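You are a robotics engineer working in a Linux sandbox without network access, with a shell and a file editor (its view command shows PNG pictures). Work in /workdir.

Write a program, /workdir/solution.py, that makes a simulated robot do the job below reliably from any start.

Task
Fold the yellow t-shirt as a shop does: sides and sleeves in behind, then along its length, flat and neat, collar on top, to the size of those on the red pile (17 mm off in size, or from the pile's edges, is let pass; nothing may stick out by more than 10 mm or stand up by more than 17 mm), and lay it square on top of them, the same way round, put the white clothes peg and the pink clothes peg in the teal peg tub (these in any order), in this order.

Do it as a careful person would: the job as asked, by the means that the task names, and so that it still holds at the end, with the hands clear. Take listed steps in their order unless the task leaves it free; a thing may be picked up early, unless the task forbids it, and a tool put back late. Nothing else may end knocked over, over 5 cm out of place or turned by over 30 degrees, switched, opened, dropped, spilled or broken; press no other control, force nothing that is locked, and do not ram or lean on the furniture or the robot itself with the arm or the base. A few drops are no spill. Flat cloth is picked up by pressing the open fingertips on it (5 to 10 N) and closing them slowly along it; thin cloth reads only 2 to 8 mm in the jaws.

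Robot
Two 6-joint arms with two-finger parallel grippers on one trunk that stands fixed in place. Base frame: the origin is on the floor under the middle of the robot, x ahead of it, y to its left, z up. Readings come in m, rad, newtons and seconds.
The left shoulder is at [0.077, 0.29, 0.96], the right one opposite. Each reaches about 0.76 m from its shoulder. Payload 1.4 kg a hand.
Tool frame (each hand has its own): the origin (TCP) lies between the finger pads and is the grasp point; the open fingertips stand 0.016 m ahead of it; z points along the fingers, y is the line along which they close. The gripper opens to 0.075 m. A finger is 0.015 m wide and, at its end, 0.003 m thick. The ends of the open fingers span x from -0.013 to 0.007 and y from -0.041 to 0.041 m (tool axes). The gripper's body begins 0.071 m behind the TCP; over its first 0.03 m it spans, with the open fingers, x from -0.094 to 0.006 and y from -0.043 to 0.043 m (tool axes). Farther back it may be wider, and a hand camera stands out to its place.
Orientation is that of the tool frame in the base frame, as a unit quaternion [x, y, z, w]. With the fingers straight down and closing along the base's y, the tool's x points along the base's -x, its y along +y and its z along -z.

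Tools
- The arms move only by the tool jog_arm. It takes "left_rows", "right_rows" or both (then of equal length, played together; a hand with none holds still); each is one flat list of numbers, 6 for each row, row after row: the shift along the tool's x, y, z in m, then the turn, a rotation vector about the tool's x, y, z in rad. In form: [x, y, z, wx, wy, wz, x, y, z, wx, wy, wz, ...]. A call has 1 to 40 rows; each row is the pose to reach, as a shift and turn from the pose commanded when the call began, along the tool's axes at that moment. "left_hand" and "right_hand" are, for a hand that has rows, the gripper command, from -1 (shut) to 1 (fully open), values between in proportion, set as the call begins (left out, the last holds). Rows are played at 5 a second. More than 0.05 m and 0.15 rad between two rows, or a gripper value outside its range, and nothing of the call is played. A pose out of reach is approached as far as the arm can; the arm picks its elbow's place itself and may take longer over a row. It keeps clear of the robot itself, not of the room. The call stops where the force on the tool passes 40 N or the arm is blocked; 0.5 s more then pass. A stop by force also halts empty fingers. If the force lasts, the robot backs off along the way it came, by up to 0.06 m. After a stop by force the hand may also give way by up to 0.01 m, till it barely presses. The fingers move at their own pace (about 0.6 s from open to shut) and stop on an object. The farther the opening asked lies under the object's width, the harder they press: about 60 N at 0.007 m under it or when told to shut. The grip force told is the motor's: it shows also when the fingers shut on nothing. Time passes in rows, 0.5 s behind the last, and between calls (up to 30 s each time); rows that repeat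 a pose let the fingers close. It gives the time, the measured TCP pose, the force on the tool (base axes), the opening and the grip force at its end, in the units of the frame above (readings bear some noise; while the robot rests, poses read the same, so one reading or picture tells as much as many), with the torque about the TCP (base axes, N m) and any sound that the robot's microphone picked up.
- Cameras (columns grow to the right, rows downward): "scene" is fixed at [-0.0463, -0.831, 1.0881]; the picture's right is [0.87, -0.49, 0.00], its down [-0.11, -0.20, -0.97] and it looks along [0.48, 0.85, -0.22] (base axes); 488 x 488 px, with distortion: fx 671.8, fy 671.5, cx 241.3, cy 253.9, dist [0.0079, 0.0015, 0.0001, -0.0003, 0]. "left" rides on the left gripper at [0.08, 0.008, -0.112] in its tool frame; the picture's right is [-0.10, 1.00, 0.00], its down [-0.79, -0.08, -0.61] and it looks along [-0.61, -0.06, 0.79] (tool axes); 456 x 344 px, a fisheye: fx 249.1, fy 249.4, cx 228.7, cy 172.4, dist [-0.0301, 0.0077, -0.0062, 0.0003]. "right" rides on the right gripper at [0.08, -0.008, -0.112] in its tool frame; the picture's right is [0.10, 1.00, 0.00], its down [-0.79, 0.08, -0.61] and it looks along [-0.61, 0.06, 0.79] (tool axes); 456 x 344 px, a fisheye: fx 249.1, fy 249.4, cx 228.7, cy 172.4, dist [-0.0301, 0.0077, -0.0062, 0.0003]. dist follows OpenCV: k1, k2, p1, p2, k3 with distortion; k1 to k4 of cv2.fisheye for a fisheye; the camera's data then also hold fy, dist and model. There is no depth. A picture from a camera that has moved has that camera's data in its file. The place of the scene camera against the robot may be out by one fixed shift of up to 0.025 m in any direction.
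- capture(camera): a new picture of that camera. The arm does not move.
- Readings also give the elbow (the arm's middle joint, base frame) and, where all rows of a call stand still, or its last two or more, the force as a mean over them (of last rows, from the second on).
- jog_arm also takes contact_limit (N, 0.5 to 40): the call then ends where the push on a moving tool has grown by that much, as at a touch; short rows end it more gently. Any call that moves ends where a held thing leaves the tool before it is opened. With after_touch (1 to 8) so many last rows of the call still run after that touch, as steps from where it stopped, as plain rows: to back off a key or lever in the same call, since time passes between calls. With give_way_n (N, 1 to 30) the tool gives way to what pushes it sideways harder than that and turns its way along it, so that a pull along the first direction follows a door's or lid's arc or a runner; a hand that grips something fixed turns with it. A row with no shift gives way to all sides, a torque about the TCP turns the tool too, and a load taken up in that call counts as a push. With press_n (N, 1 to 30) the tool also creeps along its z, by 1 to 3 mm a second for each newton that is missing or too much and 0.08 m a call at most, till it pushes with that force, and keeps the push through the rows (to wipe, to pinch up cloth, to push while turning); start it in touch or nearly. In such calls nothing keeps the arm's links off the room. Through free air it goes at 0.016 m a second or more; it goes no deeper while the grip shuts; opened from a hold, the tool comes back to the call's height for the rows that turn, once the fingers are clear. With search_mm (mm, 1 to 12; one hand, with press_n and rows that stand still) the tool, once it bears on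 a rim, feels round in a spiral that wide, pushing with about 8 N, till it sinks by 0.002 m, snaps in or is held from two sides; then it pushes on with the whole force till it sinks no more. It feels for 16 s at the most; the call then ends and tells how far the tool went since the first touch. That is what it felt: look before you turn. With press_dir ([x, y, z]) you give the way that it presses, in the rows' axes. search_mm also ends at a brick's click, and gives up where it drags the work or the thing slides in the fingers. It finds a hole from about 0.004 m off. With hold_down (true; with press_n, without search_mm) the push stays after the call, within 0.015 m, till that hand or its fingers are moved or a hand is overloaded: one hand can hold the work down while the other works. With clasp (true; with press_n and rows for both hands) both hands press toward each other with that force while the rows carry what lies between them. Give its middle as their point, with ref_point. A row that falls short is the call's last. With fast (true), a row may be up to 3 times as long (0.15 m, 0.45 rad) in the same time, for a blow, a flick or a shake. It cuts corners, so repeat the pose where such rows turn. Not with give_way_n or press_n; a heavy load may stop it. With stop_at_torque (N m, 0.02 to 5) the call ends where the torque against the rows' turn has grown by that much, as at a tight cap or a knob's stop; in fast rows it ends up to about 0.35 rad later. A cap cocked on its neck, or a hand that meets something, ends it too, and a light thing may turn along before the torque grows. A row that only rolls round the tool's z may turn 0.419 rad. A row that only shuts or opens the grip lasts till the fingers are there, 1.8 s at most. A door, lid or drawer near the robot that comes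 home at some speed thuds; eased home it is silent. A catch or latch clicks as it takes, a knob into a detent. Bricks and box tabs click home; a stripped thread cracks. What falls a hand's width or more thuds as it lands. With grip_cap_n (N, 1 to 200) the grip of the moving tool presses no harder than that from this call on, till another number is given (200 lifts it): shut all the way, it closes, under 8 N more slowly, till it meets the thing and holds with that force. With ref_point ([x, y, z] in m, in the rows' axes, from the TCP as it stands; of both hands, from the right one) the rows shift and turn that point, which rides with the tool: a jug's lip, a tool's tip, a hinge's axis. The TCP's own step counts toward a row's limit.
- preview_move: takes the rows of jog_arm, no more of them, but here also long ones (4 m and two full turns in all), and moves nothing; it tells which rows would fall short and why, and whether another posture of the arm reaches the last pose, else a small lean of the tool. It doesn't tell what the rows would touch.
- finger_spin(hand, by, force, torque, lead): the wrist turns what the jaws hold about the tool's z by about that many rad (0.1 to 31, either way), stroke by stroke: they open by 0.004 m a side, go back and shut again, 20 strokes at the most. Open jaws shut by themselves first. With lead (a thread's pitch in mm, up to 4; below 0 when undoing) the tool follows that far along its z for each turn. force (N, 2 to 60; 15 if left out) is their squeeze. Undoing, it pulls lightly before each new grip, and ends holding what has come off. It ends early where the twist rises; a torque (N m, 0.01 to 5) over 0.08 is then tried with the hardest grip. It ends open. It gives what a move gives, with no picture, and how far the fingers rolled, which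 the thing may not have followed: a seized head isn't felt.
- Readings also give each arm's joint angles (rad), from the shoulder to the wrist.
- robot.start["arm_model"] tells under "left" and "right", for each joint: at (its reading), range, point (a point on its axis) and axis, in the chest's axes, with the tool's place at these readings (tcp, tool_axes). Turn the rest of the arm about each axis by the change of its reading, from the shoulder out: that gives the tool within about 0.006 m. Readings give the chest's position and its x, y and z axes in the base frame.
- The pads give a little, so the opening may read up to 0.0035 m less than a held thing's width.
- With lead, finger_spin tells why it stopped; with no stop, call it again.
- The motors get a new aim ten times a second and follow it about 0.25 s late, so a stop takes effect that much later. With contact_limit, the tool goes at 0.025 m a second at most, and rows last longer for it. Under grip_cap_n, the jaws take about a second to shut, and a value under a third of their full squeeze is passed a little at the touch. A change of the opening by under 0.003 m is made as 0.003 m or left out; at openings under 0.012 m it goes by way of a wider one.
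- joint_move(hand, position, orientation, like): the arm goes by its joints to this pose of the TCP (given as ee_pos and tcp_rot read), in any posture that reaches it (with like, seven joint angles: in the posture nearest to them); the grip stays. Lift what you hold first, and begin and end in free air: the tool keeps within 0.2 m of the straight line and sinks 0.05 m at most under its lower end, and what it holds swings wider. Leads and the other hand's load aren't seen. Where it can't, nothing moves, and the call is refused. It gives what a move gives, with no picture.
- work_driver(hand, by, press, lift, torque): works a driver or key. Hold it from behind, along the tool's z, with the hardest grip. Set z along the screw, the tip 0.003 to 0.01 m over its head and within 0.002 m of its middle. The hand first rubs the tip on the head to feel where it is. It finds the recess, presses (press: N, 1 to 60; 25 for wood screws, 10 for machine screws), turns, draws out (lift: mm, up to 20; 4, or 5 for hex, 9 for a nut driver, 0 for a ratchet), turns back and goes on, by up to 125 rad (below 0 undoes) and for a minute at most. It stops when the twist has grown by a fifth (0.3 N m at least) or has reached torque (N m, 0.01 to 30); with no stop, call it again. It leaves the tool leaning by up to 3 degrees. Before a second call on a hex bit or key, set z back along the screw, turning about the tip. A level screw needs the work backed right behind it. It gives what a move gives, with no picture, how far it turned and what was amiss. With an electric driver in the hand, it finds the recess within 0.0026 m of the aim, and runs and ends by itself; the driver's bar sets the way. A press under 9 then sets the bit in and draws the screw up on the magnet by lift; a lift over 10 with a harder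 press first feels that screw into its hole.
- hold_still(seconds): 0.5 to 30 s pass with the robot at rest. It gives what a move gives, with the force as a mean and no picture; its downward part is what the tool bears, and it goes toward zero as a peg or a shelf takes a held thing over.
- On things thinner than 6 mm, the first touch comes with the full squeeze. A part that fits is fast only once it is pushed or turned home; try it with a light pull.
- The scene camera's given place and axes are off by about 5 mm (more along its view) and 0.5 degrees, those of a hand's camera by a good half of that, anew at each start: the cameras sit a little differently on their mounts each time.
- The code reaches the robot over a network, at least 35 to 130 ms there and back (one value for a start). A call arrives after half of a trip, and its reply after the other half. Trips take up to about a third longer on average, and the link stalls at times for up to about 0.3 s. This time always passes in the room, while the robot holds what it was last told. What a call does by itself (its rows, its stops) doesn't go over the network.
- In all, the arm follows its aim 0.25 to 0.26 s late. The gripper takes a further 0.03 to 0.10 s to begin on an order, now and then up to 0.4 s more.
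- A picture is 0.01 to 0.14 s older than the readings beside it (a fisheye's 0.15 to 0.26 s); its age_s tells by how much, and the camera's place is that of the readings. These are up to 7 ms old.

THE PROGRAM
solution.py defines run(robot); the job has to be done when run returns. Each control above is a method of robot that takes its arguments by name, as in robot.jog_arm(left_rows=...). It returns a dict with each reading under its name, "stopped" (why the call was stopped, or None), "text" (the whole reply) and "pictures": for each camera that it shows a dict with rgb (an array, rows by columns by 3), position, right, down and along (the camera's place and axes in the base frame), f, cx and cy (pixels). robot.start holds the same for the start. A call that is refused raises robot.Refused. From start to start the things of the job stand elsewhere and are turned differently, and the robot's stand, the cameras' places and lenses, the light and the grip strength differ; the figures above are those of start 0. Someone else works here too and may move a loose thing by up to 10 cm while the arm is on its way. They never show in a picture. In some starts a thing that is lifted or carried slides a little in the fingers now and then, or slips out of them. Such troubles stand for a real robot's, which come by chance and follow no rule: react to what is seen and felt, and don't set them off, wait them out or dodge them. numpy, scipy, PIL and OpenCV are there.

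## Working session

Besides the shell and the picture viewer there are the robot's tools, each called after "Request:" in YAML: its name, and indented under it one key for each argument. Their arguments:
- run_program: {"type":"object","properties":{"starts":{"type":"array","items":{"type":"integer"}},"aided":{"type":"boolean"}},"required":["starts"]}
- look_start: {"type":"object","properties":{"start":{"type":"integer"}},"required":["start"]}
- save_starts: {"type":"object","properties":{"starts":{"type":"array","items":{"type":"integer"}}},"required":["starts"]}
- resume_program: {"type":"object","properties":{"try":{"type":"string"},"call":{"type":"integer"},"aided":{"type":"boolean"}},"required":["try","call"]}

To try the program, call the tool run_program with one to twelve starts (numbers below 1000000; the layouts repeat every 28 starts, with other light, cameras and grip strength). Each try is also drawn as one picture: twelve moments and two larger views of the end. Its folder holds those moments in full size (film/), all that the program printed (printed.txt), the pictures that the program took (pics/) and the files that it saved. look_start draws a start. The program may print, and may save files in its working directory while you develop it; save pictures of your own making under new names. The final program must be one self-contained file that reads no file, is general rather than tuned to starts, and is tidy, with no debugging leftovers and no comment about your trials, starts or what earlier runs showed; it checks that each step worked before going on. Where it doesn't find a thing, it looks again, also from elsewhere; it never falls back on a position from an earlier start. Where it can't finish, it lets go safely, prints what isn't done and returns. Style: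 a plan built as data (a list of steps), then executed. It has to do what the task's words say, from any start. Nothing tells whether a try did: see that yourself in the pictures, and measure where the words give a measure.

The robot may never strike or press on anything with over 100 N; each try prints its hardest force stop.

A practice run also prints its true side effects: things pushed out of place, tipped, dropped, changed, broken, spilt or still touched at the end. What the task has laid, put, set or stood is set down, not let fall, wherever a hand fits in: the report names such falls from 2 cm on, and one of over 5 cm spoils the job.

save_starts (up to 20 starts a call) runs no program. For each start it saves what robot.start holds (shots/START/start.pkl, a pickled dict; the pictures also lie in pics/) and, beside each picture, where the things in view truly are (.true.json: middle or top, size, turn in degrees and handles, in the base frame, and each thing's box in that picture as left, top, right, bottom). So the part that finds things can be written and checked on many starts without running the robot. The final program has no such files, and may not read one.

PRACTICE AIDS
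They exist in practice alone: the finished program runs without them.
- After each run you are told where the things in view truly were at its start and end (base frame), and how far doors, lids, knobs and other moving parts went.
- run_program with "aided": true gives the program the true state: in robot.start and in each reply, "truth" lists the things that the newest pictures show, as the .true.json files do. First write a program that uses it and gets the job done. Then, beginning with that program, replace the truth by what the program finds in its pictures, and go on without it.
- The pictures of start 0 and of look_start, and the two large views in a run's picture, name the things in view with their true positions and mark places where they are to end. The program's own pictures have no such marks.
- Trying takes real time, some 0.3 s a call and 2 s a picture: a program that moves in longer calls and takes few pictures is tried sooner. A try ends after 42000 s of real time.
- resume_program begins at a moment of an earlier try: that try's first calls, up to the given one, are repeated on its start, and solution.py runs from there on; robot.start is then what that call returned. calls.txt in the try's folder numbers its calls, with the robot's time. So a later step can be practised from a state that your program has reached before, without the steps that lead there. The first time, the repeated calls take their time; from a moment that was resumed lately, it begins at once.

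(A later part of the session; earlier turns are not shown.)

```bash
cd /workdir && cat src/j_*.py src/k_*.py src/l_*.py
```

```text
# ---------------------------------------------------------------- spreading the shirt

ALONG, FOLD_LINE, MOST_LAYS = np.pi / 2, 0.118, 16


class Lay:
    """A way to hang the shirt up and draw it out over the table, along the x of a frame.

    In that frame, `hands` tells where each hand ends and `cloth` what the shirt then covers. The steps that follow
    need `pinches` (hand, place, closing, twist), `reaches` (hand, place) and `room` (places).
    """

    def __init__(self, hands, cloth, pinches, reaches=(), room=()):
        self.hands, self.rim = {side: np.array(p) for side, p in hands.items()}, Line(cloth + cloth[:1], 0.045)
        self.pinches, self.reaches, self.room = pinches, reaches, [*room, np.subtract(min(cloth), (0.06, 0.0))]
        self.cloth = np.r_[cloth, self.rim.points]
        self.depth = np.mean([p[0] for p in self.hands.values()]) - min(cloth)[0]
        self.travel = np.array([self.depth + 0.06, 0.0])

    def frames(self, scene, arms):
        """The best places on the table for it, best first."""
        spots = scene.spots(0.0125, np.arange(0, 2 * np.pi, 0.08))
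        cost = np.zeros(len(spots.turn))
        for place in self.cloth:
            cost = np.maximum(cost, worry(scene.room(spots(place)) - 0.025, 0.008))
            spots, cost = spots[cost < 30], cost[cost < 30]
        cost += sum(worry(scene.room(spots(place))) for place in self.room)
        cost += sum(worry(arms[side].spare_reach(spots(place), 0.03) - 0.03) for side, place in self.reaches)
        for side, end in self.hands.items():
            for place, height in ((spots(end), 0.0), (spots(end - self.travel), self.depth)):
                cost += worry(arms[side].spare_reach(place, height) - 0.03, 0.01) + worry(TRUNK[0].gap(place) - 0.07)
                cost += worry(scene.things["others"].gap(place) - 0.06)
        for side, place, closing, twist in self.pinches:
            cost += worry(arms[side].spare_pinch(spots(place), spots.turn + closing, twist) - 0.01)
        if len(self.hands) == 2:
            gap = spots(self.hands["left"]) - spots(self.hands["right"])
            cost += worry(gap[:, 1] - 0.1)
        for _ in range(5 if len(cost) else 0):
            frame = spots[cost.argmin()]
            cost[(norm(spots.origin - frame.origin) < 0.03) & (abs(wrap(spots.turn - frame.turn)) < 0.13)] = np.inf
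            yield frame

    def ways(self, grips, frame):
        taken = np.array([grip.place for grip in grips.values()])
        ends = np.array([frame(self.hands[arm.side]) for arm in grips])
        starts = ends - self.travel @ frame.axes
        for i, arm in enumerate(grips):
            starts += unit(arm.base[:2] - starts[i]) * max(0.015 - arm.spare_reach(starts[i], self.depth + 0.03), 0)
        turn = wrap(angle_of(ends[0] - ends[-1]) - angle_of(taken[0] - taken[-1]))
        twist, stations = 0.4 if len(grips) == 2 else 9.0, {}
        for (arm, grip), start, end in zip(grips.items(), starts, ends):
            offsets = grip.place - taken.mean(0), rot_z(-turn)[:2, :2] @ (start - starts.mean(0))
            rows = [(*grip.place, height, grip.closing, grip.twist, 0) for height in (-0.003, 0.05)]
            for share, height in ((0.25, 0.65 * self.depth), (0.6, self.depth + 0.03), (1.0, self.depth + 0.03)):
                place = (1 - share) * taken.mean(0) + share * starts.mean(0)
                place += rot_z(share * turn)[:2, :2] @ ((1 - share) * offsets[0] + share * offsets[1])
                rows.append((*place, height, grip.closing + share * turn, twist, 0))
            stations[arm] = rows + [(*place, height, grip.closing + turn, twist, 0) for place, height in
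                                    ((start, self.depth - 0.03), (end - 0.12 * frame.across, 0.06), (end, 0.012))]
        return ways_through(stations, 0.048)


def one_hand_lay(side, takes_held_end, takes_far_end):
    cloth = [(0.0, 0.0), (-0.15, 0.04), (-0.3, 0.08), (-0.45, 0.08), (-0.51, 0.0), (-0.45, -0.08), (-0.3, -0.08),
             (-0.15, -0.04)]
    return Lay({side: (0.0, 0.0)}, cloth, [(takes_held_end, (-0.02, 0.0), 0.0, 1.0)]
               + [(takes_far_end, (-0.47, y), 0.0, 0.7) for y in (-0.06, 0.06)])


def diagonal_lay(span):
    cloth = [(0.0, 0.0), (-0.13, 0.02), (-0.22, 0.07), (-0.28, 0.15), (-0.3, 0.25), (-0.295, 0.38), (0.0, span)]
    return Lay({"right": (0.0, 0.0), "left": (0.0, span)}, cloth,
               [("right", (-0.28, 0.23), 0.0, 0.7), ("right", (-0.14, 0.03), 1.0, 0.7), ("left", (0.0, span), 0.0, 2.0)])


def side_lay(shoulder, hem, *needs):
    cloth = [(shoulder[0] + 0.01, 0.4), (0.05, 0.437), (-0.05, 0.437), (-0.137, 0.394), (-0.24, 0.311), (-0.159, 0.0),
             (hem[0] + 0.01, 0.0)]
    return Lay({"right": shoulder, "left": hem}, cloth, *needs)


FOLD_POINTS = {"right": (-FOLD_LINE, 0.391), "left": (-FOLD_LINE, 0.012)}
BEFORE_FOLDING = [(side, place, ALONG, 0.4) for side, place in FOLD_POINTS.items()]
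FOLDING_LAY = side_lay((FOLD_LINE, 0.391), (FOLD_LINE, 0.012),
                       [("left", (-0.226, 0.313), 0.6, 0.5), ("left", (-0.147, 0.014), 0.0, 0.9),
                        ("right", (0.08, 0.4), 0.9, 0.4)], [("right", (0.08, 0.14))], [(-0.17, 0.47)])


class Spreader:
    """Hangs the shirt up and lays it out, again and again, till it lies flat and face up."""

    def __init__(self, rig, scene, hands, eyes):
        self.rig, self.scene, self.hands, self.eyes = rig, scene, hands, eyes
        self.laid = None

    def hang(self, grips, lay):
        """Does one lay; False if the arms cannot reach."""
        if min(arm.spare_pinch(grip.place, 0.0, 2.0) for arm, grip in grips.items()) < -0.05:
            return False
        for frame in lay.frames(self.scene, {arm.side: arm for arm in self.rig.arms}):
            course = self.hands.plan([lay.ways(grips, frame)])
            if course:
                if self.hands.pinch(course, 0.04, 7.0, HOLDS_CLOTH):
                    self.laid = frame if self.hands.follow(course) else None
                    self.hands.set_down(course, -1, 0.03)
                    self.scene.shirt = frame(lay.rim.widened(0.04))
                return True
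        return False

    def moves(self, sight, frame, drawn):
        """What could be done next, the most promising first: a name, the grips and the lay."""
        left, right = self.rig.arms
        sides = [side for side in ((1, -1) if sight.face_up(frame) else (-1, 1))
                 if max(sight.shows(FLANKS[side], frame), sight.shows(BODY, frame)) > 0.6]
        for (x, y), side in itertools.product(((0.13, 0.398), (0.09, 0.415), (0.055, 0.43)), sides):
            grips = {right: sight.grip_near(frame(side * x, y), 0.4), left: sight.grip_near(frame(side * 0.19, -0.04), 0.8)}
            yield "side", grips, side_lay((0.125, np.hypot(HALF_BODY - x, y) - 0.012), (0.149, 0.01), BEFORE_FOLDING)
        for side in sides:
            yield "end", {left: sight.grip_near(frame(side * CUFF[1][0], CUFF[1][1]), 0.7)}, one_hand_lay("left", "right", "left")
        if self.laid and drawn in ("any", "end"):
            far = sight.grip_far_from(self.laid.origin)
            ends = sorted([far, sight.grip_far_from(far.place)], key=lambda grip: grip.place[1])
            span = norm(ends[0].place - ends[1].place)
            if drawn == "end" and span > 0.4:
                yield "ends", {right: ends[0], left: ends[1]}, diagonal_lay(span)
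            takers = ("left", "right") if self.is_hem(sight, far) else ("right", "left")
            yield "end", {left: far}, one_hand_lay("left", *takers)
        for arm in self.rig.arms:
            for grip in (sight.grip_far_from(sight.outline.centre), sight.grip_near(arm.base[:2] + (0.35, 0.0), 1.0)):
                yield "any", {arm: grip}, one_hand_lay(arm.side, "left", "left")

    def spread(self):
        drawn = None
        for _ in range(MOST_LAYS):
            sight = self.eyes.look()
            frame = sight.pose()
            if drawn == "side" and sight.face_up(frame) and sight.shows(FLANKS[-1] + HEMS[-1] + COLLAR, frame) > 0.7:
                return sight, frame
            drawn = next((name for name, grips, lay in self.moves(sight, frame, drawn) if self.hang(grips, lay)), None)
            if drawn is None:
                raise Trouble("the shirt is out of reach")
        raise Trouble("the shirt could not be spread out")


# ---------------------------------------------------------------- folding

STRIP_WIDTH = 0.186


def rolled_over(grip, goal, rise):
    """Stations that turn pinched cloth over, on a low arc."""
    across = angle_of(grip.place - goal)
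    askew = wrap(grip.closing - across, np.pi)
    return [(*(grip.place + (goal - grip.place) * share), height, across + askew * (1 - 2 * share), grip.twist, 0)
            for share, height in ((0, -0.003), (0.03, 0.015), (0.3, rise), (0.7, rise), (1, 0.02))]


class Strip:
    """The shirt with both sides folded in: its frame, at the middle of the hem, and its sides along its length."""

    def __init__(self, outline, frame):
        for _ in range(2):
            x, y = frame.local(outline.points).T
            facing = (outline.normals @ frame.axes.T)[:, 0]
            lines = [np.polyfit(y[on], x[on], 1) for on in ((side * facing > 0.7) & (abs(y - 0.2) < 0.18)
                                                            for side in (-1, 1))]
            slant, middle = np.mean(lines, 0)
            frame = Frame(frame(middle, np.median(y[(abs(x - middle) < 0.07) & (y < 0.2)])), frame.turn - slant)
        self.frame, self.points = frame, frame.local(outline.points)
        self.widths = np.polyval(lines[1] - lines[0], [0.0, 0.4])
        self.length = self.points[:, 1].max()
        self.bulge = abs(self.points[:, 0]).max() - self.widths.mean() / 2


class Folder:
    """Folds the spread shirt."""

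    def __init__(self, rig, scene, hands, eyes, spreader):
        self.rig, self.scene, self.hands, self.eyes, self.spreader = rig, scene, hands, eyes, spreader
        self.sight = self.frame = self.strip = self.packet = None

    def move(self, options, opening, least=HOLDS_CLOTH, release=0.03):
        """Pinches the cloth, takes it along the first of the ways that can be followed, and lets go."""
        course = self.hands.plan(options)
        if course is None:
            return None
        if not self.hands.pinch(course, opening, 7.0, least):
            raise Trouble("the fingers did not get hold of the shirt")
        held = self.hands.follow(course)
        self.hands.set_down(course, -1, release)
        if not held:
            raise Trouble("the shirt slipped out of the fingers")
        return course

    def spread(self):
        self.sight, self.frame = self.spreader.spread()

    def fold_first_side(self):
        """Hangs the shirt by the line of the fold and lays it face down, the side on top."""
        grips = {arm: self.sight.grip_near(self.frame(FOLD_POINTS[arm.side]), 0.3) for arm in self.rig.arms}
        for grip in grips.values():
            grip.place, grip.closing = self.frame(-FOLD_LINE, self.frame.local(grip.place)[1]), self.frame.turn + ALONG
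        if not self.spreader.hang(grips, FOLDING_LAY):
            raise Trouble("the line of the first fold is out of reach")
        self.sight = self.eyes.look()
        open_half = COLLAR + FLANKS[-1] + HEMS[-1]
        self.frame = self.sight.outline.find(open_half)[0]
        if self.sight.shows(open_half, self.frame) < 0.6 or self.sight.face_up(self.frame):
            raise Trouble("the first side is not folded neatly")

    def fold_second_side(self):
        """Turns the other side over by the sleeve's tip and the hem's corner."""
        frame, (left, right) = self.frame, self.rig.arms
        points = frame.local(self.sight.outline.points)
        edge = points[(points[:, 0] > 0.05) & (abs(points[:, 1] - 0.2) < 0.17)]
        first_fold = np.polyfit(edge[:, 1], edge[:, 0], 1)

        def roll(place, askew, twist, rise):
            mirror = np.polyval(first_fold, place[1]) - STRIP_WIDTH - 0.0135
            return rolled_over(Grip(frame(place), frame.turn + askew, twist), frame(2 * mirror - place[0], place[1]), rise)

        tip = points[(points @ (-1.0, 0.1)).argmax()] + (0.014, 0.0)
        corner = roll(points[points.sum(1).argmin()] + (0.012, 0.014), 0.0, 0.3, 0.035)
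        if not self.move([ways_through({left: corner, right: roll(tip, -0.6, 0.2, 0.07)}, 0.02)], 0.038):
            for stations in self.order([corner, roll(tip, 0.8, 0.3, 0.07)]):
                if not self.move([ways_through({left: stations}, 0.02)], 0.038):
                    raise Trouble("the second side is out of reach")
        self.scene.shirt = frame(list(itertools.product(np.linspace(-0.14, 0.13, 6), np.linspace(-0.03, 0.47, 10))))
        self.strip = Strip(self.eyes.look(0.008).outline, frame)
        if abs(self.strip.widths - FOLDED[0]).max() > 0.03 or self.strip.bulge > 0.025:
            raise Trouble("the second side is not folded neatly")

    def collar_ways(self, near, far, tow):
        strip, frame, stations = self.strip, self.strip.frame, {}
        for arm, side in ((near, 1), (far, -1)):
            x = side * (strip.widths[1] / 2 - 0.014)
            top = strip.points[abs(strip.points[:, 0] - x) < 0.004, 1].max() - 0.013
            stations[arm] = [(*frame(x - side * slack, y), height, frame.turn + ALONG - 0.7 * side * askew, 0.25, 0)
                             for slack, y, height, askew in (
                                 (0, top, -0.003, 1), (0, top + 0.015, 0.02, 1), (0.003, top + tow, 0.055, 1),
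                                 (0.003, top + tow - 0.03, 0.08, 0.6), (0.003, tow + 0.255, 0.09, -0.4),
                                 (0.003, tow + 0.12, 0.075, -1), (0.003, tow + 0.045, 0.028, -1))]
        return ways_through(stations, 0.025)

    def fold_length(self):
        """Draws the strip straight by its shoulders and turns them over onto the hem."""
        frame = self.strip.frame
        options = (self.collar_ways(*arms, tow) for arms in itertools.permutations(self.rig.arms[::-1])
                   for tow in (0.06, 0.09, 0.12, 0.15, 0.18) if arms[0].spare_reach(frame(0.08, tow + 0.045), 0.03) > 0.02)
        course = self.move(options, 0.042)
        if not course:
            raise Trouble("the shoulders are out of reach")
        self.measure(course.ways[0].places[-1, :2] + 0.07 * frame.up - 0.08 * frame.across, frame.turn + np.pi, 0.0)

    def measure(self, place, turn, height):
        self.scene.shirt = disc(place, 0.19)
        self.sight = self.eyes.look(height + 0.015)
        self.packet = Packet(self.sight.outline, turn)
        if abs(self.packet.size - FOLDED).max() > 0.04:
            raise Trouble("the folded shirt is not of the pile's size")


# ---------------------------------------------------------------- onto the pile

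PACKET_RIM = FOLDED / 2 * list(itertools.product((-1, 0, 1), repeat=2))


class Stacker:
    """Brings the folded shirt within reach of both hands and lays it on the pile."""

    def __init__(self, rig, scene, hands, eyes, folder):
        self.rig, self.scene, self.hands, self.eyes, self.folder = rig, scene, hands, eyes, folder

    def slides(self):
        """Ways to draw the packet along by its right side: straight, then round a pivot, then straight again."""
        scene, (left, right), start = self.scene, self.rig.arms, self.folder.packet.frame
        before, pivot_x, pivot_y, turn, after = np.array(list(itertools.product(
            (0.0, 0.03, 0.06), (-0.09, -0.06, -0.03), (-0.04, -0.07, -0.1, -0.13, -0.16), np.arange(0, -2.1, -0.15),
            np.arange(0, 0.31, 0.02)))).T
        pivot = np.c_[pivot_x, pivot_y]
        centre = start(np.c_[pivot_x + before, pivot_y])
        path = [Frame(Frame(centre, start.turn + share * turn)(-pivot), start.turn + share * turn)
                for share in np.linspace(0, 1, 6)]
        path.append(Frame(path[-1](np.c_[after, 0 * after]), path[-1].turn))
        cost = worry(np.min([scene.room(frames(p)) for frames in path[2:] for p in PACKET_RIM], 0) - 0.012, 0.008)
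        cost += 0.2 * abs(turn) + 2 * (before + after) + 4 * abs(turn * (pivot_y + 0.13))
        cost += worry(scene.room(path[-1](0.135, 0.045)), 0.01)
        for arm in self.rig.arms:
            cost += worry(arm.spare_pinch(path[-1](-0.082 * arm.sign, 0.045), path[-1].turn, 0.2))
        grip = (self.folder.packet.size[0] / 2 - 0.012, -0.015)
        for best in np.argsort(cost)[:60:10]:
            stations = [(*start(grip), height, start.turn + np.pi, 0.15, 0) for height in (-0.003, 0.015)]
            for frames, height, lean in zip(path, (0.02, 0.025, 0.025, 0.025, 0.025, 0.02, 0.012), np.linspace(0, 0.9, 7)):
                stations.append((*frames[best](grip), height, frames.turn[best] + np.pi, 0.15, lean))
            yield ways_through({left: stations}, 0.018)

    def carries(self):
        """Ways to lift the packet by its sides and unroll it over the pile, the best hold first."""
        packet, pile = self.folder.packet, self.scene.pile
        turn = packet.frame.turn + wrap(pile.turn - packet.frame.turn)
        for holds in ((0.045, 0.045), (0.02, 0.045), (0.045, 0.02), (0.0, 0.045), (0.02, 0.02), (-0.03, 0.06)):
            stations, hang = {}, np.mean(holds) + packet.size[1] / 2
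            for arm, y in zip(self.rig.arms, holds):
                x, inward = -arm.sign * (packet.size[0] / 2 - 0.012), np.pi * (arm.sign < 0)
                held = x + arm.sign * 0.016
                lift = ((x, y, -0.003, 0), (held, y, 0.02, 0), (held, y - 0.04, 0.12, 0.2), (held, y - 0.1, hang + 0.04, 0.4),
                        (held, y - 0.1, hang + 0.09, 0.4))
                lay = ((-hang - 0.015, hang + 0.05, 0.4), (-hang - 0.005, hang + 0.008, 0.5), (-0.53 * hang, 0.67 * hang, 0.7),
                       (-0.01, 0.038, 0.9), (0.003, 0.013, 1.0))
                stations[arm] = [(*packet.frame(u, v), h, packet.frame.turn + inward, 0.2, lean) for u, v, h, lean in lift]
                stations[arm] += [(*pile(held, y + v), PILE_HEIGHT + h, turn + inward, 0.2, lean) for v, h, lean in lay]
            if all(arm.spare_pinch(np.array(rows[0][:2]), rows[0][3], 0.4) > -0.04
                   and arm.spare_reach(np.array(rows[-1][:2]), 0.05) > -0.03 for arm, rows in stations.items()):
                yield ways_through(stations, np.array([15, 25, 25, 25, 22, 7, 20, 20, 12]) / 1000)

    def bring_near(self):
        folder = self.folder
        for _ in range(3):
            if self.hands.plan(self.carries()):
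                return
            course = folder.move(self.slides(), 0.05, 0.0025, 0.02)
            if not course:
                break
            way = course.ways[0]
            folder.measure(way.places[-1, :2] + 0.075 * heading(way.closing[-1]), way.closing[-1] - np.pi, 0.0)
        raise Trouble("the folded shirt cannot be carried to the pile")

    def stack(self):
        folder, pile = self.folder, self.scene.pile
        if not folder.move(self.carries(), 0.05, 0.0025, 0.02):
            raise Trouble("the pile is out of reach")
        folder.measure(pile.origin, pile.turn, PILE_HEIGHT)
```

```bash
cd /workdir && cat src/m_*.py src/y_*.py; cat dev/spyon.py dev/spyshirt.py dev/hooks.py dev/build.sh dev/st.sh
```

```text
# ---------------------------------------------------------------- the pegs

class Pegs:
    """Moves the clothes pegs out of the shirt's way, and later into their tub."""

    def __init__(self, rig, scene, hands):
        self.rig, self.scene, self.hands = rig, scene, hands

    @staticmethod
    def ways(arm, peg, place, turn, height):
        closing = peg.turn + np.pi / 2
        swing = arm.bearing(place) - arm.bearing(peg.centre)
        final = closing + swing + wrap(turn - peg.turn - swing, np.pi)
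        return ways_through({arm: [(*peg.centre, 0.0, closing, 0.06, 0), (*peg.centre, 0.08, closing, 0.3, 0),
                                   (*place, 0.08, final, 0.15, 0), (*place, height, final, 0.1, 0)]},
                            np.array([0.02, 0.035, 0.013]), 0.4)

    def shift(self, name, options, may_lower=lambda view: True):
        """Takes the peg along the first of the ways that can be followed; True if it was set down at its end."""
        hands = self.hands
        course = hands.plan(options, name)
        if course is None:
            raise Trouble(f"the {name} is out of reach")
        if not hands.pinch(course, 0.045, 0.0, 0.006):
            return False
        arm, places = course.arms[0], course.ways[0].places
        overhead = np.flatnonzero(norm(places[:, :2] - places[-1, :2]) < 0.001)[0]
        arrived = hands.follow(course, overhead) and may_lower(self.rig.snap(arm)) and hands.follow(course)
        if not arrived and arm.width > HOLDS_CLOTH:
            hands.advance(course, PINCH_ROW)
        self.scene.survey.places[name] = arm.pose()[0][:2]
        hands.let_go([arm], max(arm.width, 0.014) + 0.012)
        return arrived

    def intrusion(self, places):
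        """How far these places lie within the part of the table that the shirt needs."""
        along = left_of(heading(self.scene.survey.table[0]))
        return (places - self.scene.pile.origin) @ along

    def parking(self, name, peg):
        """Ways to free spots beside the pile or the tub."""
        scene = self.scene
        spots = scene.spots(0.01, np.arange(0, np.pi, 0.2))
        spots = spots[(self.intrusion(spots.origin) < 0.2) & (scene.survey.margin(spots.origin) > 0.03)]
        rim = ((-0.04, 0), (0.04, 0), (0, -0.035), (0, 0.035), (0, 0), *itertools.product((-0.03, 0.03), (-0.015, 0.015)))
        room = np.min([scene.room(spots(x, y), name) for x, y in rim], 0)
        cost = worry(-self.intrusion(spots.origin), 0.04) + worry(room - 0.012, 0.008)
        for arm in self.rig.by_distance(scene.things["tub"].centre):
            reach = arm.spare_pinch(spots.origin, spots.turn + np.pi / 2, 0.0)
            costs = np.where((room > 0.004) & (reach > 0), cost + worry(reach - 0.02, 0.01), np.inf)
            for _ in range(4):
                if np.isfinite(costs).any():
                    spot = spots[costs.argmin()]
                    costs[(norm(spots.origin - spot.origin) < 0.03) & (abs(spots.turn - spot.turn) < 0.7)] = np.inf
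                    yield self.ways(arm, peg, spot.origin, spot.turn, 0.002)

    def clear_away(self, name):
        """Lays the peg down where the shirt will not sweep over it."""
        moved = False
        for _ in range(5):
            peg = self.scene.locate(name)
            if self.intrusion(peg.centre) < (0.1 if moved else 0.0):
                return
            moved = self.shift(name, self.parking(name, peg))
        raise Trouble(f"the {name} could not be moved aside")

    def contents(self, tub):
        """Where in the tub the pegs that it holds are seen."""
        grid = Grid(tub.centre, 0.07, 0.001)
        view = next(self.rig.look_round(self.rig.by_distance(tub.centre)[0], disc(tub.centre, 0.07), 1))
        colours, places = Colours(rectify(view, grid, 0.015)[0]), grid.all_places()
        found = {name: places[colours.in_tub[name] & (tub.gap(places) < -0.004)] for name in PEGS}
        return {name: seen.mean(0) for name, seen in found.items() if len(seen) > 150}

    def into_tub(self, peg, tub, contents):
        """Ways into the emptier half of the tub, the deepest first."""
        inside = Frame(tub.centre, tub.turn)
        half = inside(0.0, -np.copysign(0.01, sum(inside.local(place)[1] for place in contents.values())))
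        for height in (0.01, 0.02, 0.035, 0.05):
            for arm in self.rig.by_distance(tub.centre):
                nearer = inside(np.clip(inside.local(arm.base[:2]), [-0.012, -0.008], [0.012, 0.008]))
                for place in (half, nearer):
                    yield self.ways(arm, peg, place, tub.turn, height)

    def tub_is_below(self, view):
        tub = self.scene.things["tub"]
        around = on_plane(disc(tub.centre, 0.06), 0.03)
        at = np.clip(view.pixels(around[tub.gap(around[:, :2]) < 0]), 0, [455, 343]).astype(int)[:, ::-1]
        seen = clear_pixels(view.arm.side, False)[tuple(at.T)]
        return seen.sum() < 8 or Colours(view.image()).table[tuple(at[seen].T)].mean() < 0.3

    def put_in_tub(self, name):
        for _ in range(6):
            tub = self.scene.locate("tub")
            contents = self.contents(tub)
            if name in contents:
                del self.scene.things[name]
                return
            self.shift(name, self.into_tub(self.scene.locate(name), tub, contents), self.tub_is_below)
        raise Trouble(f"the {name} could not be put into the tub")


# ---------------------------------------------------------------- the plan

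MOST_FRESH_STARTS = 4


class Step:
    """One step of the plan. If it fails and `again` names an earlier step, the plan goes on from there."""

    def __init__(self, name, action, *arguments, again=None):
        self.name, self.action, self.arguments, self.again = name, action, arguments, again


def make_plan(rig):
    scene = Scene(rig)
    hands, eyes = Hands(rig, scene), Eyes(rig, scene)
    pegs = Pegs(rig, scene, hands)
    folder = Folder(rig, scene, hands, eyes, Spreader(rig, scene, hands, eyes))
    stacker = Stacker(rig, scene, hands, eyes, folder)
    spread = "spread the shirt"
    return [Step("find the things", scene.explore),
            *(Step(f"move the {peg} aside", pegs.clear_away, peg) for peg in PEGS),
            Step(spread, folder.spread),
            Step("fold in the first side", folder.fold_first_side, again=spread),
            Step("fold in the second side", folder.fold_second_side, again=spread),
            Step("fold it along its length", folder.fold_length, again=spread),
            Step("bring it near the pile", stacker.bring_near, again=spread),
            Step("lay it on the pile", stacker.stack, again=spread),
            *(Step(f"put the {peg} in the tub", pegs.put_in_tub, peg) for peg in PEGS)]


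def execute(plan):
    """Does the steps in their order; gives those that are not done."""
    names, index, fresh_starts = [step.name for step in plan], 0, 0
    while index < len(plan):
        step = plan[index]
        try:
            step.action(*step.arguments)
            index += 1
        except Trouble as trouble:
            print(f"{step.name}: {trouble}")
            if step.again is None or fresh_starts == MOST_FRESH_STARTS:
                break
            index, fresh_starts = names.index(step.again), fresh_starts + 1
    return names[index:]


def run(robot):
    rig = Rig(robot)
    left_undone = execute(make_plan(rig))
    for arm in rig.arms:
        rig.rest(arm)
    print("Not done: " + ", ".join(left_undone) if left_undone else "Done.")
SPY = None
def L(*a): SPY.log(*a)
def watch(cls, name, tell):
    old = getattr(cls, name)
    def new(self, *a, **k):
        r = old(self, *a, **k); tell(self, r, *a, **k); return r
    setattr(cls, name, new)
def pack(V): return [(v.arm.side, v.rgb, v.position, v.axes, v.shut, v.q, v.way) for v in V]
def mm(arms): return [round(a.width * 1000, 1) for a in arms]
watch(Course, '__init__', lambda s, r, *a: (s.pinch or not s.sound) and L('  course', ''.join(a.side[0] for a in s.arms), s.length, round(s.cost), round(s.fault, 1)))
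watch(Hands, 'pinch', lambda s, r, c, *a: L('  pinch', r, mm(c.arms), [((a.pose()[0] - w.places[PINCH_ROW]) * 1000).round().tolist() for a, w in zip(c.arms, c.ways)]))
watch(Hands, 'follow', lambda s, r, c, *a: L('  follow', r, mm(c.arms), [((a.pose()[0] - w.places[-1]) * 1000).round().tolist() for a, w in zip(c.arms, c.ways)]))
watch(Rig, 'recover', lambda s, r, a: L('  RECOVER', a.side))
watch(Scene, 'locate', lambda s, r, n: L('  at', n, r.centre, round(r.turn, 2)))
def keep_scene(sc):
    sv = sc.survey; pickle.dump(dict(errors=[a.error for a in sc.rig.arms], table=sv.table, places=sv.places, heap=sc.shirt.mean(0), pile=(sc.pile.origin, sc.pile.turn), things={k: vars(b) for k, b in sc.things.items()}), open('/workdir/dev/scene/%d.pkl' % START, 'wb'))
def load_scene(sc, n):
    D = pickle.load(open('/workdir/dev/scene/%d.pkl' % n, 'rb')); sc.rig.left.error, sc.rig.right.error = D['errors']; sc.survey.table, sc.survey.places, sc.shirt = D['table'], D['places'], disc(D['heap'], .17)
    sc.pile = Frame(*D['pile']); sc.things = {k: Block(**b) for k, b in D['things'].items()}
STORE = []; MOST_LAYS = 8
def keys(sc):
    T = SPY.truth
    if 'yellow t-shirt' not in T: return None
    if 'shift' not in vars(SPY):
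        SPY.turn = np.mean([a.error[0] for a in sc.rig.arms]); SPY.shift = sc.pile.origin - rot_z(SPY.turn)[:2, :2] @ np.array(T['folded red t-shirt']['centre'][:2])
    t = T['yellow t-shirt']; return np.array(t['own_corners'] + [t['neck'], t['centre']]) @ rot_z(SPY.turn).T + np.r_[SPY.shift, -TABLE]
_tv = top_view
def top_view(views, grid, height):
    r = _tv(views, grid, height); top_view.last = (views, grid, height, r[0]); return r
NOTE = ['']
def _look(eyes, sight, *a):
    views, g, h, img = top_view.last; K = keys(eyes.scene); img = img.copy(); o = sight.outline
    STORE.append(dict(views=pack(views), K=K, c=o.centre, h=h, note=NOTE[0])); pickle.dump(STORE, open('looks.pkl', 'wb')); n = len(STORE)
    text = '%d/%d %s' % (START, n, NOTE[0])
    if K is not None:
        for i, k in enumerate(K[:5]):
            u = tuple(g.pixels(k).astype(int)); cv2.circle(img, u, 2, (255, 0, 0), -1); cv2.putText(img, 'hHsSn'[i], u, 0, .6, (255, 0, 0), 1)
        text += ' h%.0f' % (1000 * (SPY.truth['yellow t-shirt']['top_z'] - TABLE))
    mid = g.pixels((o.points.min(0) + o.points.max(0)) / 2); half = 190 if np.ptp(o.points, axis=0).max() > .33 else 120
    img = cv2.resize(cv2.getRectSubPix(img.clip(0, 255).astype(np.uint8), (2 * half, 2 * half), tuple(mid.tolist())), (380, 380), interpolation=cv2.INTER_CUBIC)
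    cv2.putText(img, text, (5, 20), 0, .7, (255, 255, 255), 2); save('look%02d' % n, img); L('look', n, NOTE[0], round(o.area, 3), o.centre)
watch(Eyes, 'look', _look)
watch(Sight, 'pose', lambda s, f: L('  pose', f.origin, round(f.turn % 6.283, 2), 'up' * bool(s.face_up(f)), [round(s.shows(p, f), 2).item() for p in (COLLAR, FLANKS[1], FLANKS[-1], BODY)]))
_moves = Spreader.moves
def _m(s, *a):
    for m in _moves(s, *a): NOTE[0] = m[0]; L(' try', m[0], *[g.place for g in m[1].values()]); yield m
Spreader.moves = _m
watch(Lay, 'ways', lambda s, r, g, f: L('  lay', f.origin, round(float(f.turn), 2)))
watch(Strip, '__init__', lambda s, r, *a: L('  strip', s.widths, s.length, s.bulge))
watch(Packet, '__init__', lambda s, r, *a: L('  packet', s.size, s.frame.origin, s.frame.turn))
def is_hem(s, sight, grip):
    K = keys(s.scene); d = norm(K[:5, :2] - grip.place); L('  end is', 'hHsSn'[d.argmin()], d.min()); return d.argmin() < 2
Spreader.is_hem = is_hem
Folder.order = lambda s, x: x if START // 28 % 2 == 0 else x[::-1]
MOST_FRESH_STARTS = 0
_run, _plan = run, make_plan
def print(*a): L('PRINT', *a)
def make_plan(rig):
    plan = _plan(rig)
    for st in plan:
        def act(*a, st=st, f=st.action):
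            L('STEP', st.name); NOTE[0] = f.__name__.replace('fold_', ''); f(*a)
            if f.__name__ in ('explore', 'clear_away'): keep_scene(getattr(f.__self__, 'scene', f.__self__))
        st.action = act
    return plan
def run(robot):
    global SPY
    SPY = Spy(robot)
    try: _run(SPY)
    except Exception: L('CRASH', traceback.format_exc()[-900:]); builtins.print('CRASH')
import os, time, pickle, builtins, traceback
START = int(os.getcwd().split('start')[-1].split('_')[0]) if 'start' in os.getcwd() else -1
class Spy:
    def __init__(s, robot):
        s.r = robot; s.start = robot.start; s.Refused = robot.Refused; s.calls = 0
        if 'arm_model' not in s.start or s.start.get('time_s', 1) > 0:
            s.start = robot.hold_still(seconds=.5); s.start['pictures'] = {c: robot.capture(camera=c)['pictures'][c] for c in ('left', 'right')}; s.calls = 3
        s.last = s.start; s.truth = {}; s.t0 = time.time(); s.f = open('log.txt', 'w'); s.see(robot.start)
    def see(s, r):
        for t in r.get('truth', [])[::-1]:
            if 'centre' in t: s.truth[t['name']] = t
    def log(s, *a):
        builtins.print('[%.0f|%.0f|c%d]' % (time.time() - s.t0, s.last['time_s'], s.calls), *[np.round(x, 4 if isinstance(x, float) else 3).tolist() if isinstance(x, (np.ndarray, float)) else x for x in a], file=s.f, flush=True)
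    def __getattr__(s, n):
        def f(**k):
            r = getattr(s.r, n)(**k); s.see(r); s.calls += 1
            if 'time_s' in r:
                s.last = r
                extra = [l for l in r['text'].split('\n') if not l.startswith(('left_', 'right_', 'chest', 'time_s', 'stops so')) and 'joints allow' not in l]
                if extra or r['stopped']: s.log('   !!', n, r['stopped'], extra)
            return r
        return f
def save(name, img): cv2.imwrite(name + '.png', np.clip(img[..., ::-1], 0, 255).astype(np.uint8))
#!/bin/bash
# usage: build.sh extra files ; smoke-tests up to the first robot call
cd /workdir; cat src/[a-y]_*.py dev/hooks.py "$@" > solution.py; mkdir -p /tmp/sm_start0; cd /tmp/sm_start0
python3 - <<'P'
import runpy,pickle
class R:
    start=pickle.load(open('/workdir/shots/0/start.pkl','rb')); Refused=KeyError
    def __getattr__(s,n): print('smoke ok',n); raise SystemExit
runpy.run_path('/workdir/solution.py')['run'](R())
print(open('log.txt').read()[-900:])
P
#!/bin/bash
# one line per start of a run
cd /workdir; date; for r in $(ls -d runs/$1_* | sort -V); do echo "${r#*start}: $(grep -oP '\] look \d+ \K\S+' $r/log.txt | tr '\n' ' ')| $(grep -E 'PRINT|CRASH|Error' $r/log.txt | grep -v 'Not done' | cut -d' ' -f3- | cut -c1-90 | tr '\n' ';') stops $(grep -c '!!' $r/log.txt) $(tail -n1 $r/log.txt | cut -d' ' -f1)"; done
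```

```bash
cd /workdir && python3 dev/rows.py 031 200 0 10 29 32 40 48 52 54; cat dev/rows.py dev/off.py dev/ed.py
```

```text
# rows.py run size [first last] [starts..]: one row of looks per start
import sys,glob,cv2,numpy as np,re
run,sz=sys.argv[1],int(sys.argv[2]); a,b=(int(x) for x in (sys.argv[3:5] or (0,99))); only=sys.argv[5:]
R=sorted(glob.glob('/workdir/runs/%s_*'%run),key=lambda f:int(f.split('start')[-1])); rows=[]
for r in R:
    if only and r.split('start')[-1] not in only: continue
    rows.append([cv2.resize(cv2.imread(f),(sz,sz),interpolation=cv2.INTER_AREA) for f in sorted(glob.glob(r+'/look*.png'))[a:b]])
rows=[r for r in rows if r]; n=max(map(len,rows)); cv2.imwrite('/workdir/pics/tmp.png',np.vstack([np.hstack(r+[0*r[0]]*(n-len(r))) for r in rows]))
# offline access to the sources and to saved looks
import glob,pickle,os,sys
exec(''.join(open(f).read() for f in sorted(glob.glob('/workdir/src/[a-y]_*.py'))))
def save(name, img): cv2.imwrite('/workdir/pics/'+name + '.png', np.clip(img[..., ::-1], 0, 255).astype(np.uint8))
_S=pickle.load(open('/workdir/shots/0/start.pkl','rb'))
ARMS={s:Arm(s,_S) for s in ('left','right')}
def views_of(look):
    out=[]
    for t in look['views']:
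        v=View(ARMS[t[0]],t[1]); v.position,v.axes,v.shut=t[2:5]; out.append(v)
    return out
def looks(run): return pickle.load(open(glob.glob('/workdir/runs/'+run+'*/looks.pkl')[0],'rb'))
def survey_of(n):
    D=pickle.load(open('/workdir/dev/sv/%d.pkl'%n,'rb'))
    for s,e in zip(('left','right'),D['errors']): ARMS[s]=Arm(s,D['start']); ARMS[s].error=e
    return D
def tile(ims,cols):
    ims=list(ims)
    while len(ims)%cols: ims.append(0*ims[0])
    return np.vstack([np.hstack(ims[i:i+cols]) for i in range(0,len(ims),cols)])
class _Robot: start=_S
_RIG=[]
def scene_of(n):
    if not _RIG: _RIG.append(Rig(_Robot))
    sc=Scene(_RIG[0]); D = pickle.load(open('/workdir/dev/scene/%d.pkl' % n, 'rb')); sc.rig.left.error, sc.rig.right.error = D['errors']; sc.survey.table, sc.survey.places, sc.shirt = D['table'], D['places'], disc(D['heap'], .17)
    sc.pile = Frame(*D['pile']); sc.things = {k: Block(**b) for k, b in D['things'].items()}
    for a in sc.rig.arms: a.aim=a.rest_joints()
    return sc
def draw_scene(sc,g):
    P=g.all_places(); im=np.zeros(P.shape[:2]+(3,),np.uint8); im[sc.survey.margin(P)>0]=(60,80,110)
    for k,b in list(sc.things.items())+[('t',TRUNK[0])]: im[b.gap(P)<0]={'pile':(190,50,50),'tub':(0,150,130)}.get(k,(130,130,130))
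    for a in sc.rig.arms: cv2.circle(im,tuple(g.pixels(a.base).astype(int)),int(.65/g.cell),(0,160,0))
    return im
def sub(p,*pairs):
    import glob
    p=glob.glob('/workdir/'+p+'*')[0]; s=open(p).read()
    for a,b in zip(pairs[::2],pairs[1::2]):
        if isinstance(a,tuple): i=s.index(a[0]); j=s.index(a[1],i) if a[1] else len(s); s=s[:i]+b+s[j:]
        else:
            assert a in s,(p,a); s=s.replace(a,b)
    open(p,'w').write(s)
```

View /workdir/pics/tmp.png

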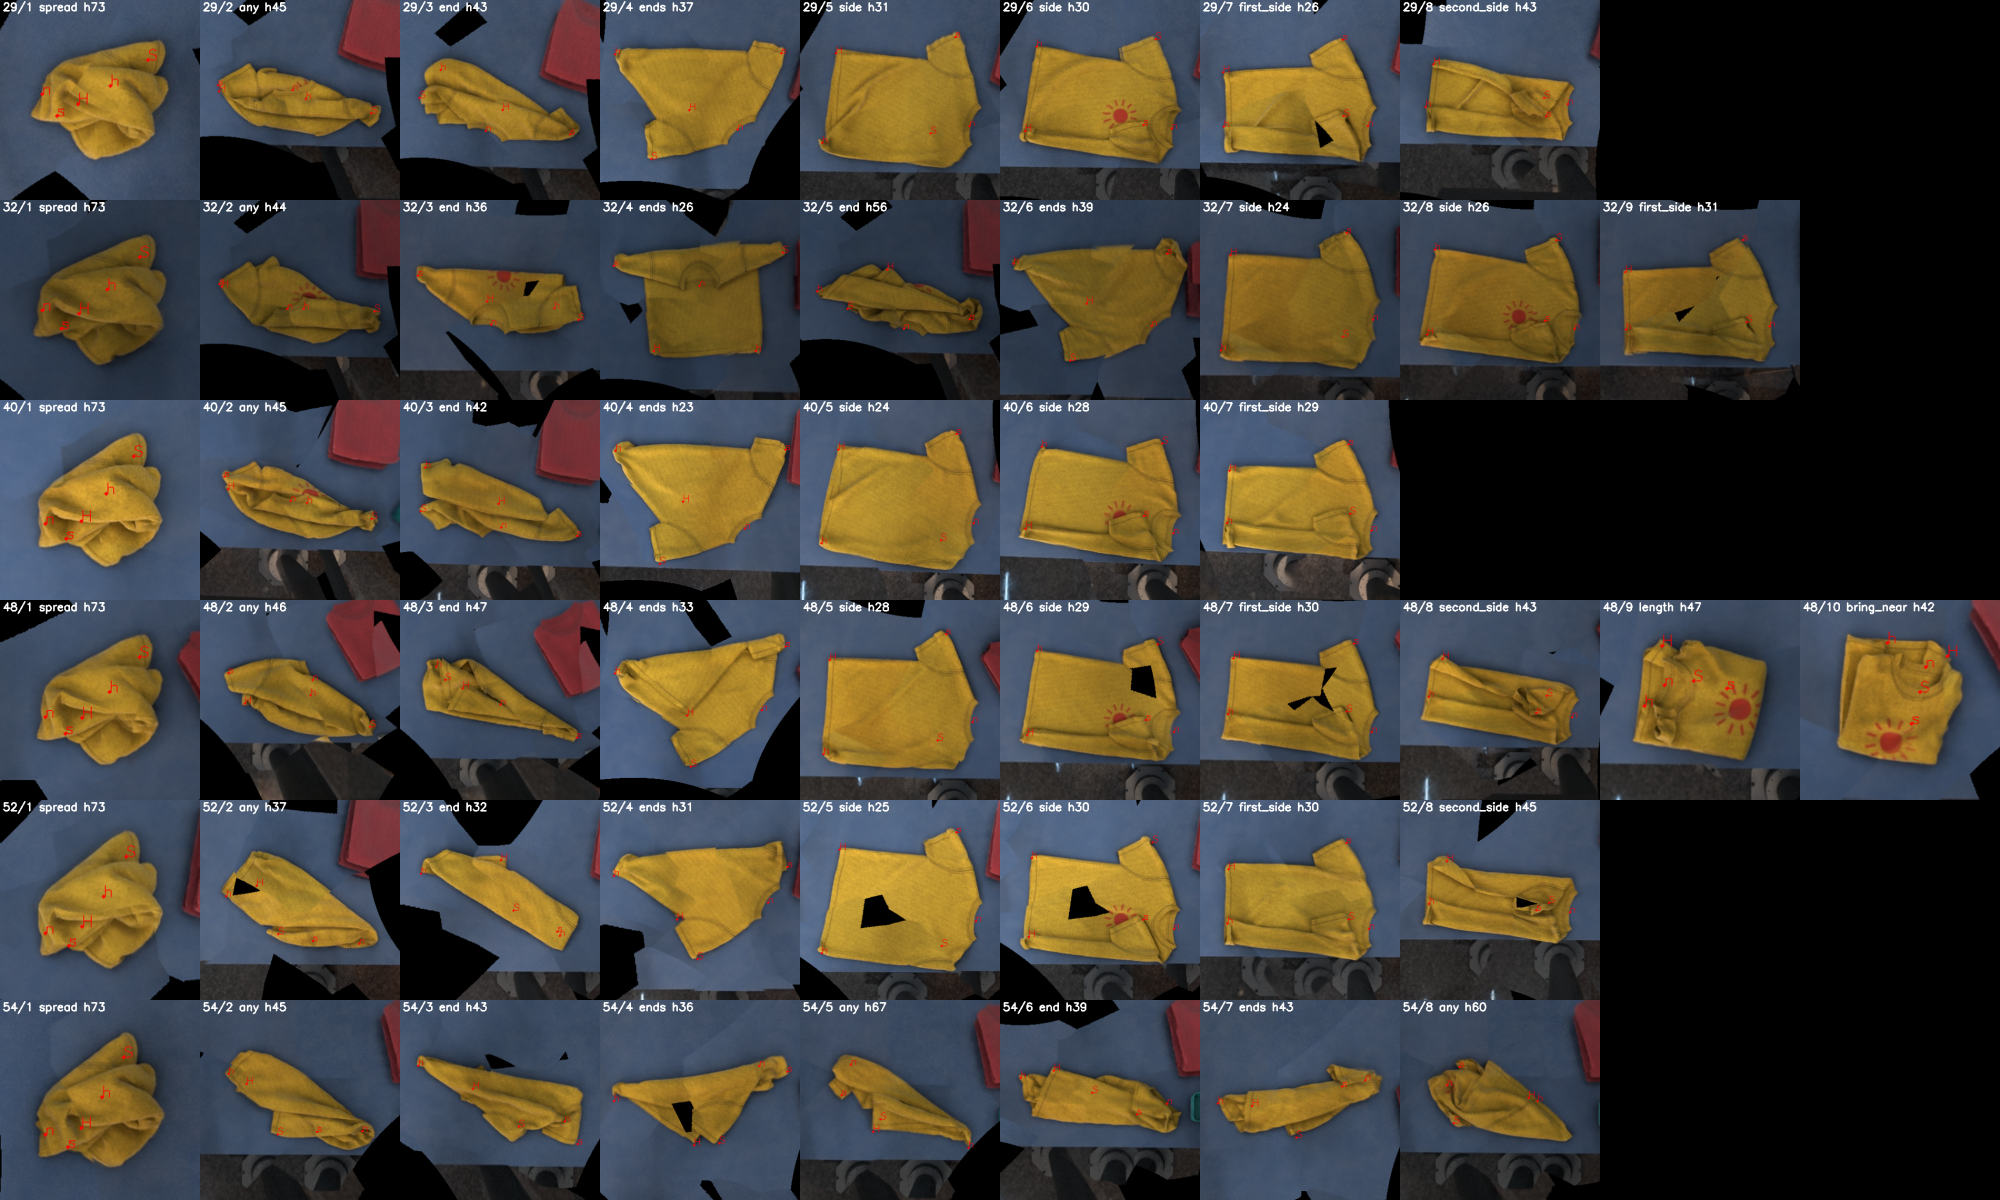

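```bash
cd /workdir && bash dev/st.sh 031; grep -A60 'STEP fold in the second' runs/031_start52/log.txt | cut -c1-260
```

```text
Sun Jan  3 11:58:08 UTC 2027
0: spread any end end ends end ends end | spread the shirt: the shirt could not be spread out; stops 0 [1401|362|c221]
3: spread any end ends any end ends end | spread the shirt: the shirt could not be spread out; stops 0 [1338|346|c217]
8: spread any end ends side side side side | spread the shirt: the shirt could not be spread out; stops 0 [1232|372|c232]
19: spread any end ends end ends end end | spread the shirt: the shirt could not be spread out; stops 0 [1365|366|c223]
21: spread any end ends end ends side any | spread the shirt: the shirt could not be spread out; stops 0 [1338|340|c206]
25: spread any end ends end ends end ends | spread the shirt: the shirt could not be spread out; stops 0 [1361|337|c209]
29: spread any end ends side side first_side second_side | fold in the second side: the second side is not folded neatly; stops 0 [1226|369|c232]
32: spread any end ends end ends side side first_side | fold in the second side: the fingers did not get hold of the shirt; stops 0 [1387|387|c244]
40: spread any end ends side side first_side | fold in the second side: the fingers did not get hold of the shirt; stops 0 [1098|350|c223]
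48: spread any end ends side side first_side second_side length bring_near | bring it near the pile: the folded shirt is not of the pile's size; stops 0 [1370|354|c224]
52: spread any end ends side side first_side second_side | fold it along its length: the shirt slipped out of the fingers; stops 8 [1247|355|c229]
54: spread any end ends any end ends any | spread the shirt: the shirt could not be spread out; stops 1 [1247|357|c234]
[998|310|c201] STEP fold in the second side
[998|310|c201]   course lr 27 88 2.9
[1040|317|c204]   pinch True [3.5, 2.5] [[-4.0, -1.0, 0.0], [-5.0, -2.0, -1.0]]
[1082|320|c205]   follow True [3.5, 2.5] [[-1.0, -5.0, -0.0], [6.0, 2.0, 3.0]]
[1105|333|c213] look 8 second_side 0.074 [0.41, 0.212]
[1105|333|c213]   strip [0.18, 0.179] 0.4247 0.0186
[1105|333|c213] STEP fold it along its length
[1105|333|c213]   course rl 31 86 0.4
[1137|339|c216]   pinch True [4.4, 3.2] [[9.0, 5.0, 1.0], [-11.0, 9.0, 2.0]]
[1186|342|c217]    !! jog_arm None ['left hand out of reach, approached as far as the arm can: row 15 (row 15: the arm would meet the other arm; short by 0.014 m and 0.035 rad)', 'right hand out of reach, approached as far as the arm can: row 15 (row 15: the a
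[1196|343|c218]    !! jog_arm None ['right hand out of reach, approached as far as the arm can: row 1 (row 1: the arm would meet the other arm; short by 0.014 m and 0.052 rad)']
[1204|344|c219]    !! jog_arm None ['right hand out of reach, approached as far as the arm can: row 1 (row 1: the arm would meet the other arm; short by 0.018 m and 0.07 rad)']
[1204|344|c219]   follow False [4.1, 3.0] [[-13.0, -98.0, 49.0], [-11.0, -79.0, 50.0]]
[1215|345|c220]    !! jog_arm None ['left hand out of reach, approached as far as the arm can: row 1 (row 1: the arm would meet the other arm; short by 0.019 m and 0.035 rad)', 'right hand out of reach, approached as far as the arm can: row 1 (row 1: the arm w
[1226|346|c221]    !! jog_arm None ['left hand out of reach, approached as far as the arm can: row 1 (row 1: the arm would meet the other arm; short by 0.018 m and 0.035 rad)', 'right hand out of reach, approached as far as the arm can: row 1 (row 1: the arm w
[1233|346|c222]    !! jog_arm None ['left hand out of reach, approached as far as the arm can: row 1 (row 1: the arm would meet the other arm; short by 0.017 m and 0.017 rad)']
[1243|348|c223]    !! jog_arm None ['right hand out of reach, approached as far as the arm can: row 5 (row 5: the arm would meet the other arm; short by 0.023 m and 0.017 rad)']
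[1243|349|c224]    !! jog_arm None ['right hand out of reach, approached as far as the arm can: row 1 (row 1: the arm would meet the other arm; short by 0.012 m and 0.0 rad)']
[1244|350|c225]   RECOVER right
[1245|351|c227]   RECOVER left
[1245|351|c227] PRINT fold it along its length: the shirt slipped out of the fingers
[1247|355|c229] PRINT Not done: fold it along its length, bring it near the pile, lay it on the pile, put the white peg in the tub, put the pink peg in the tub
```

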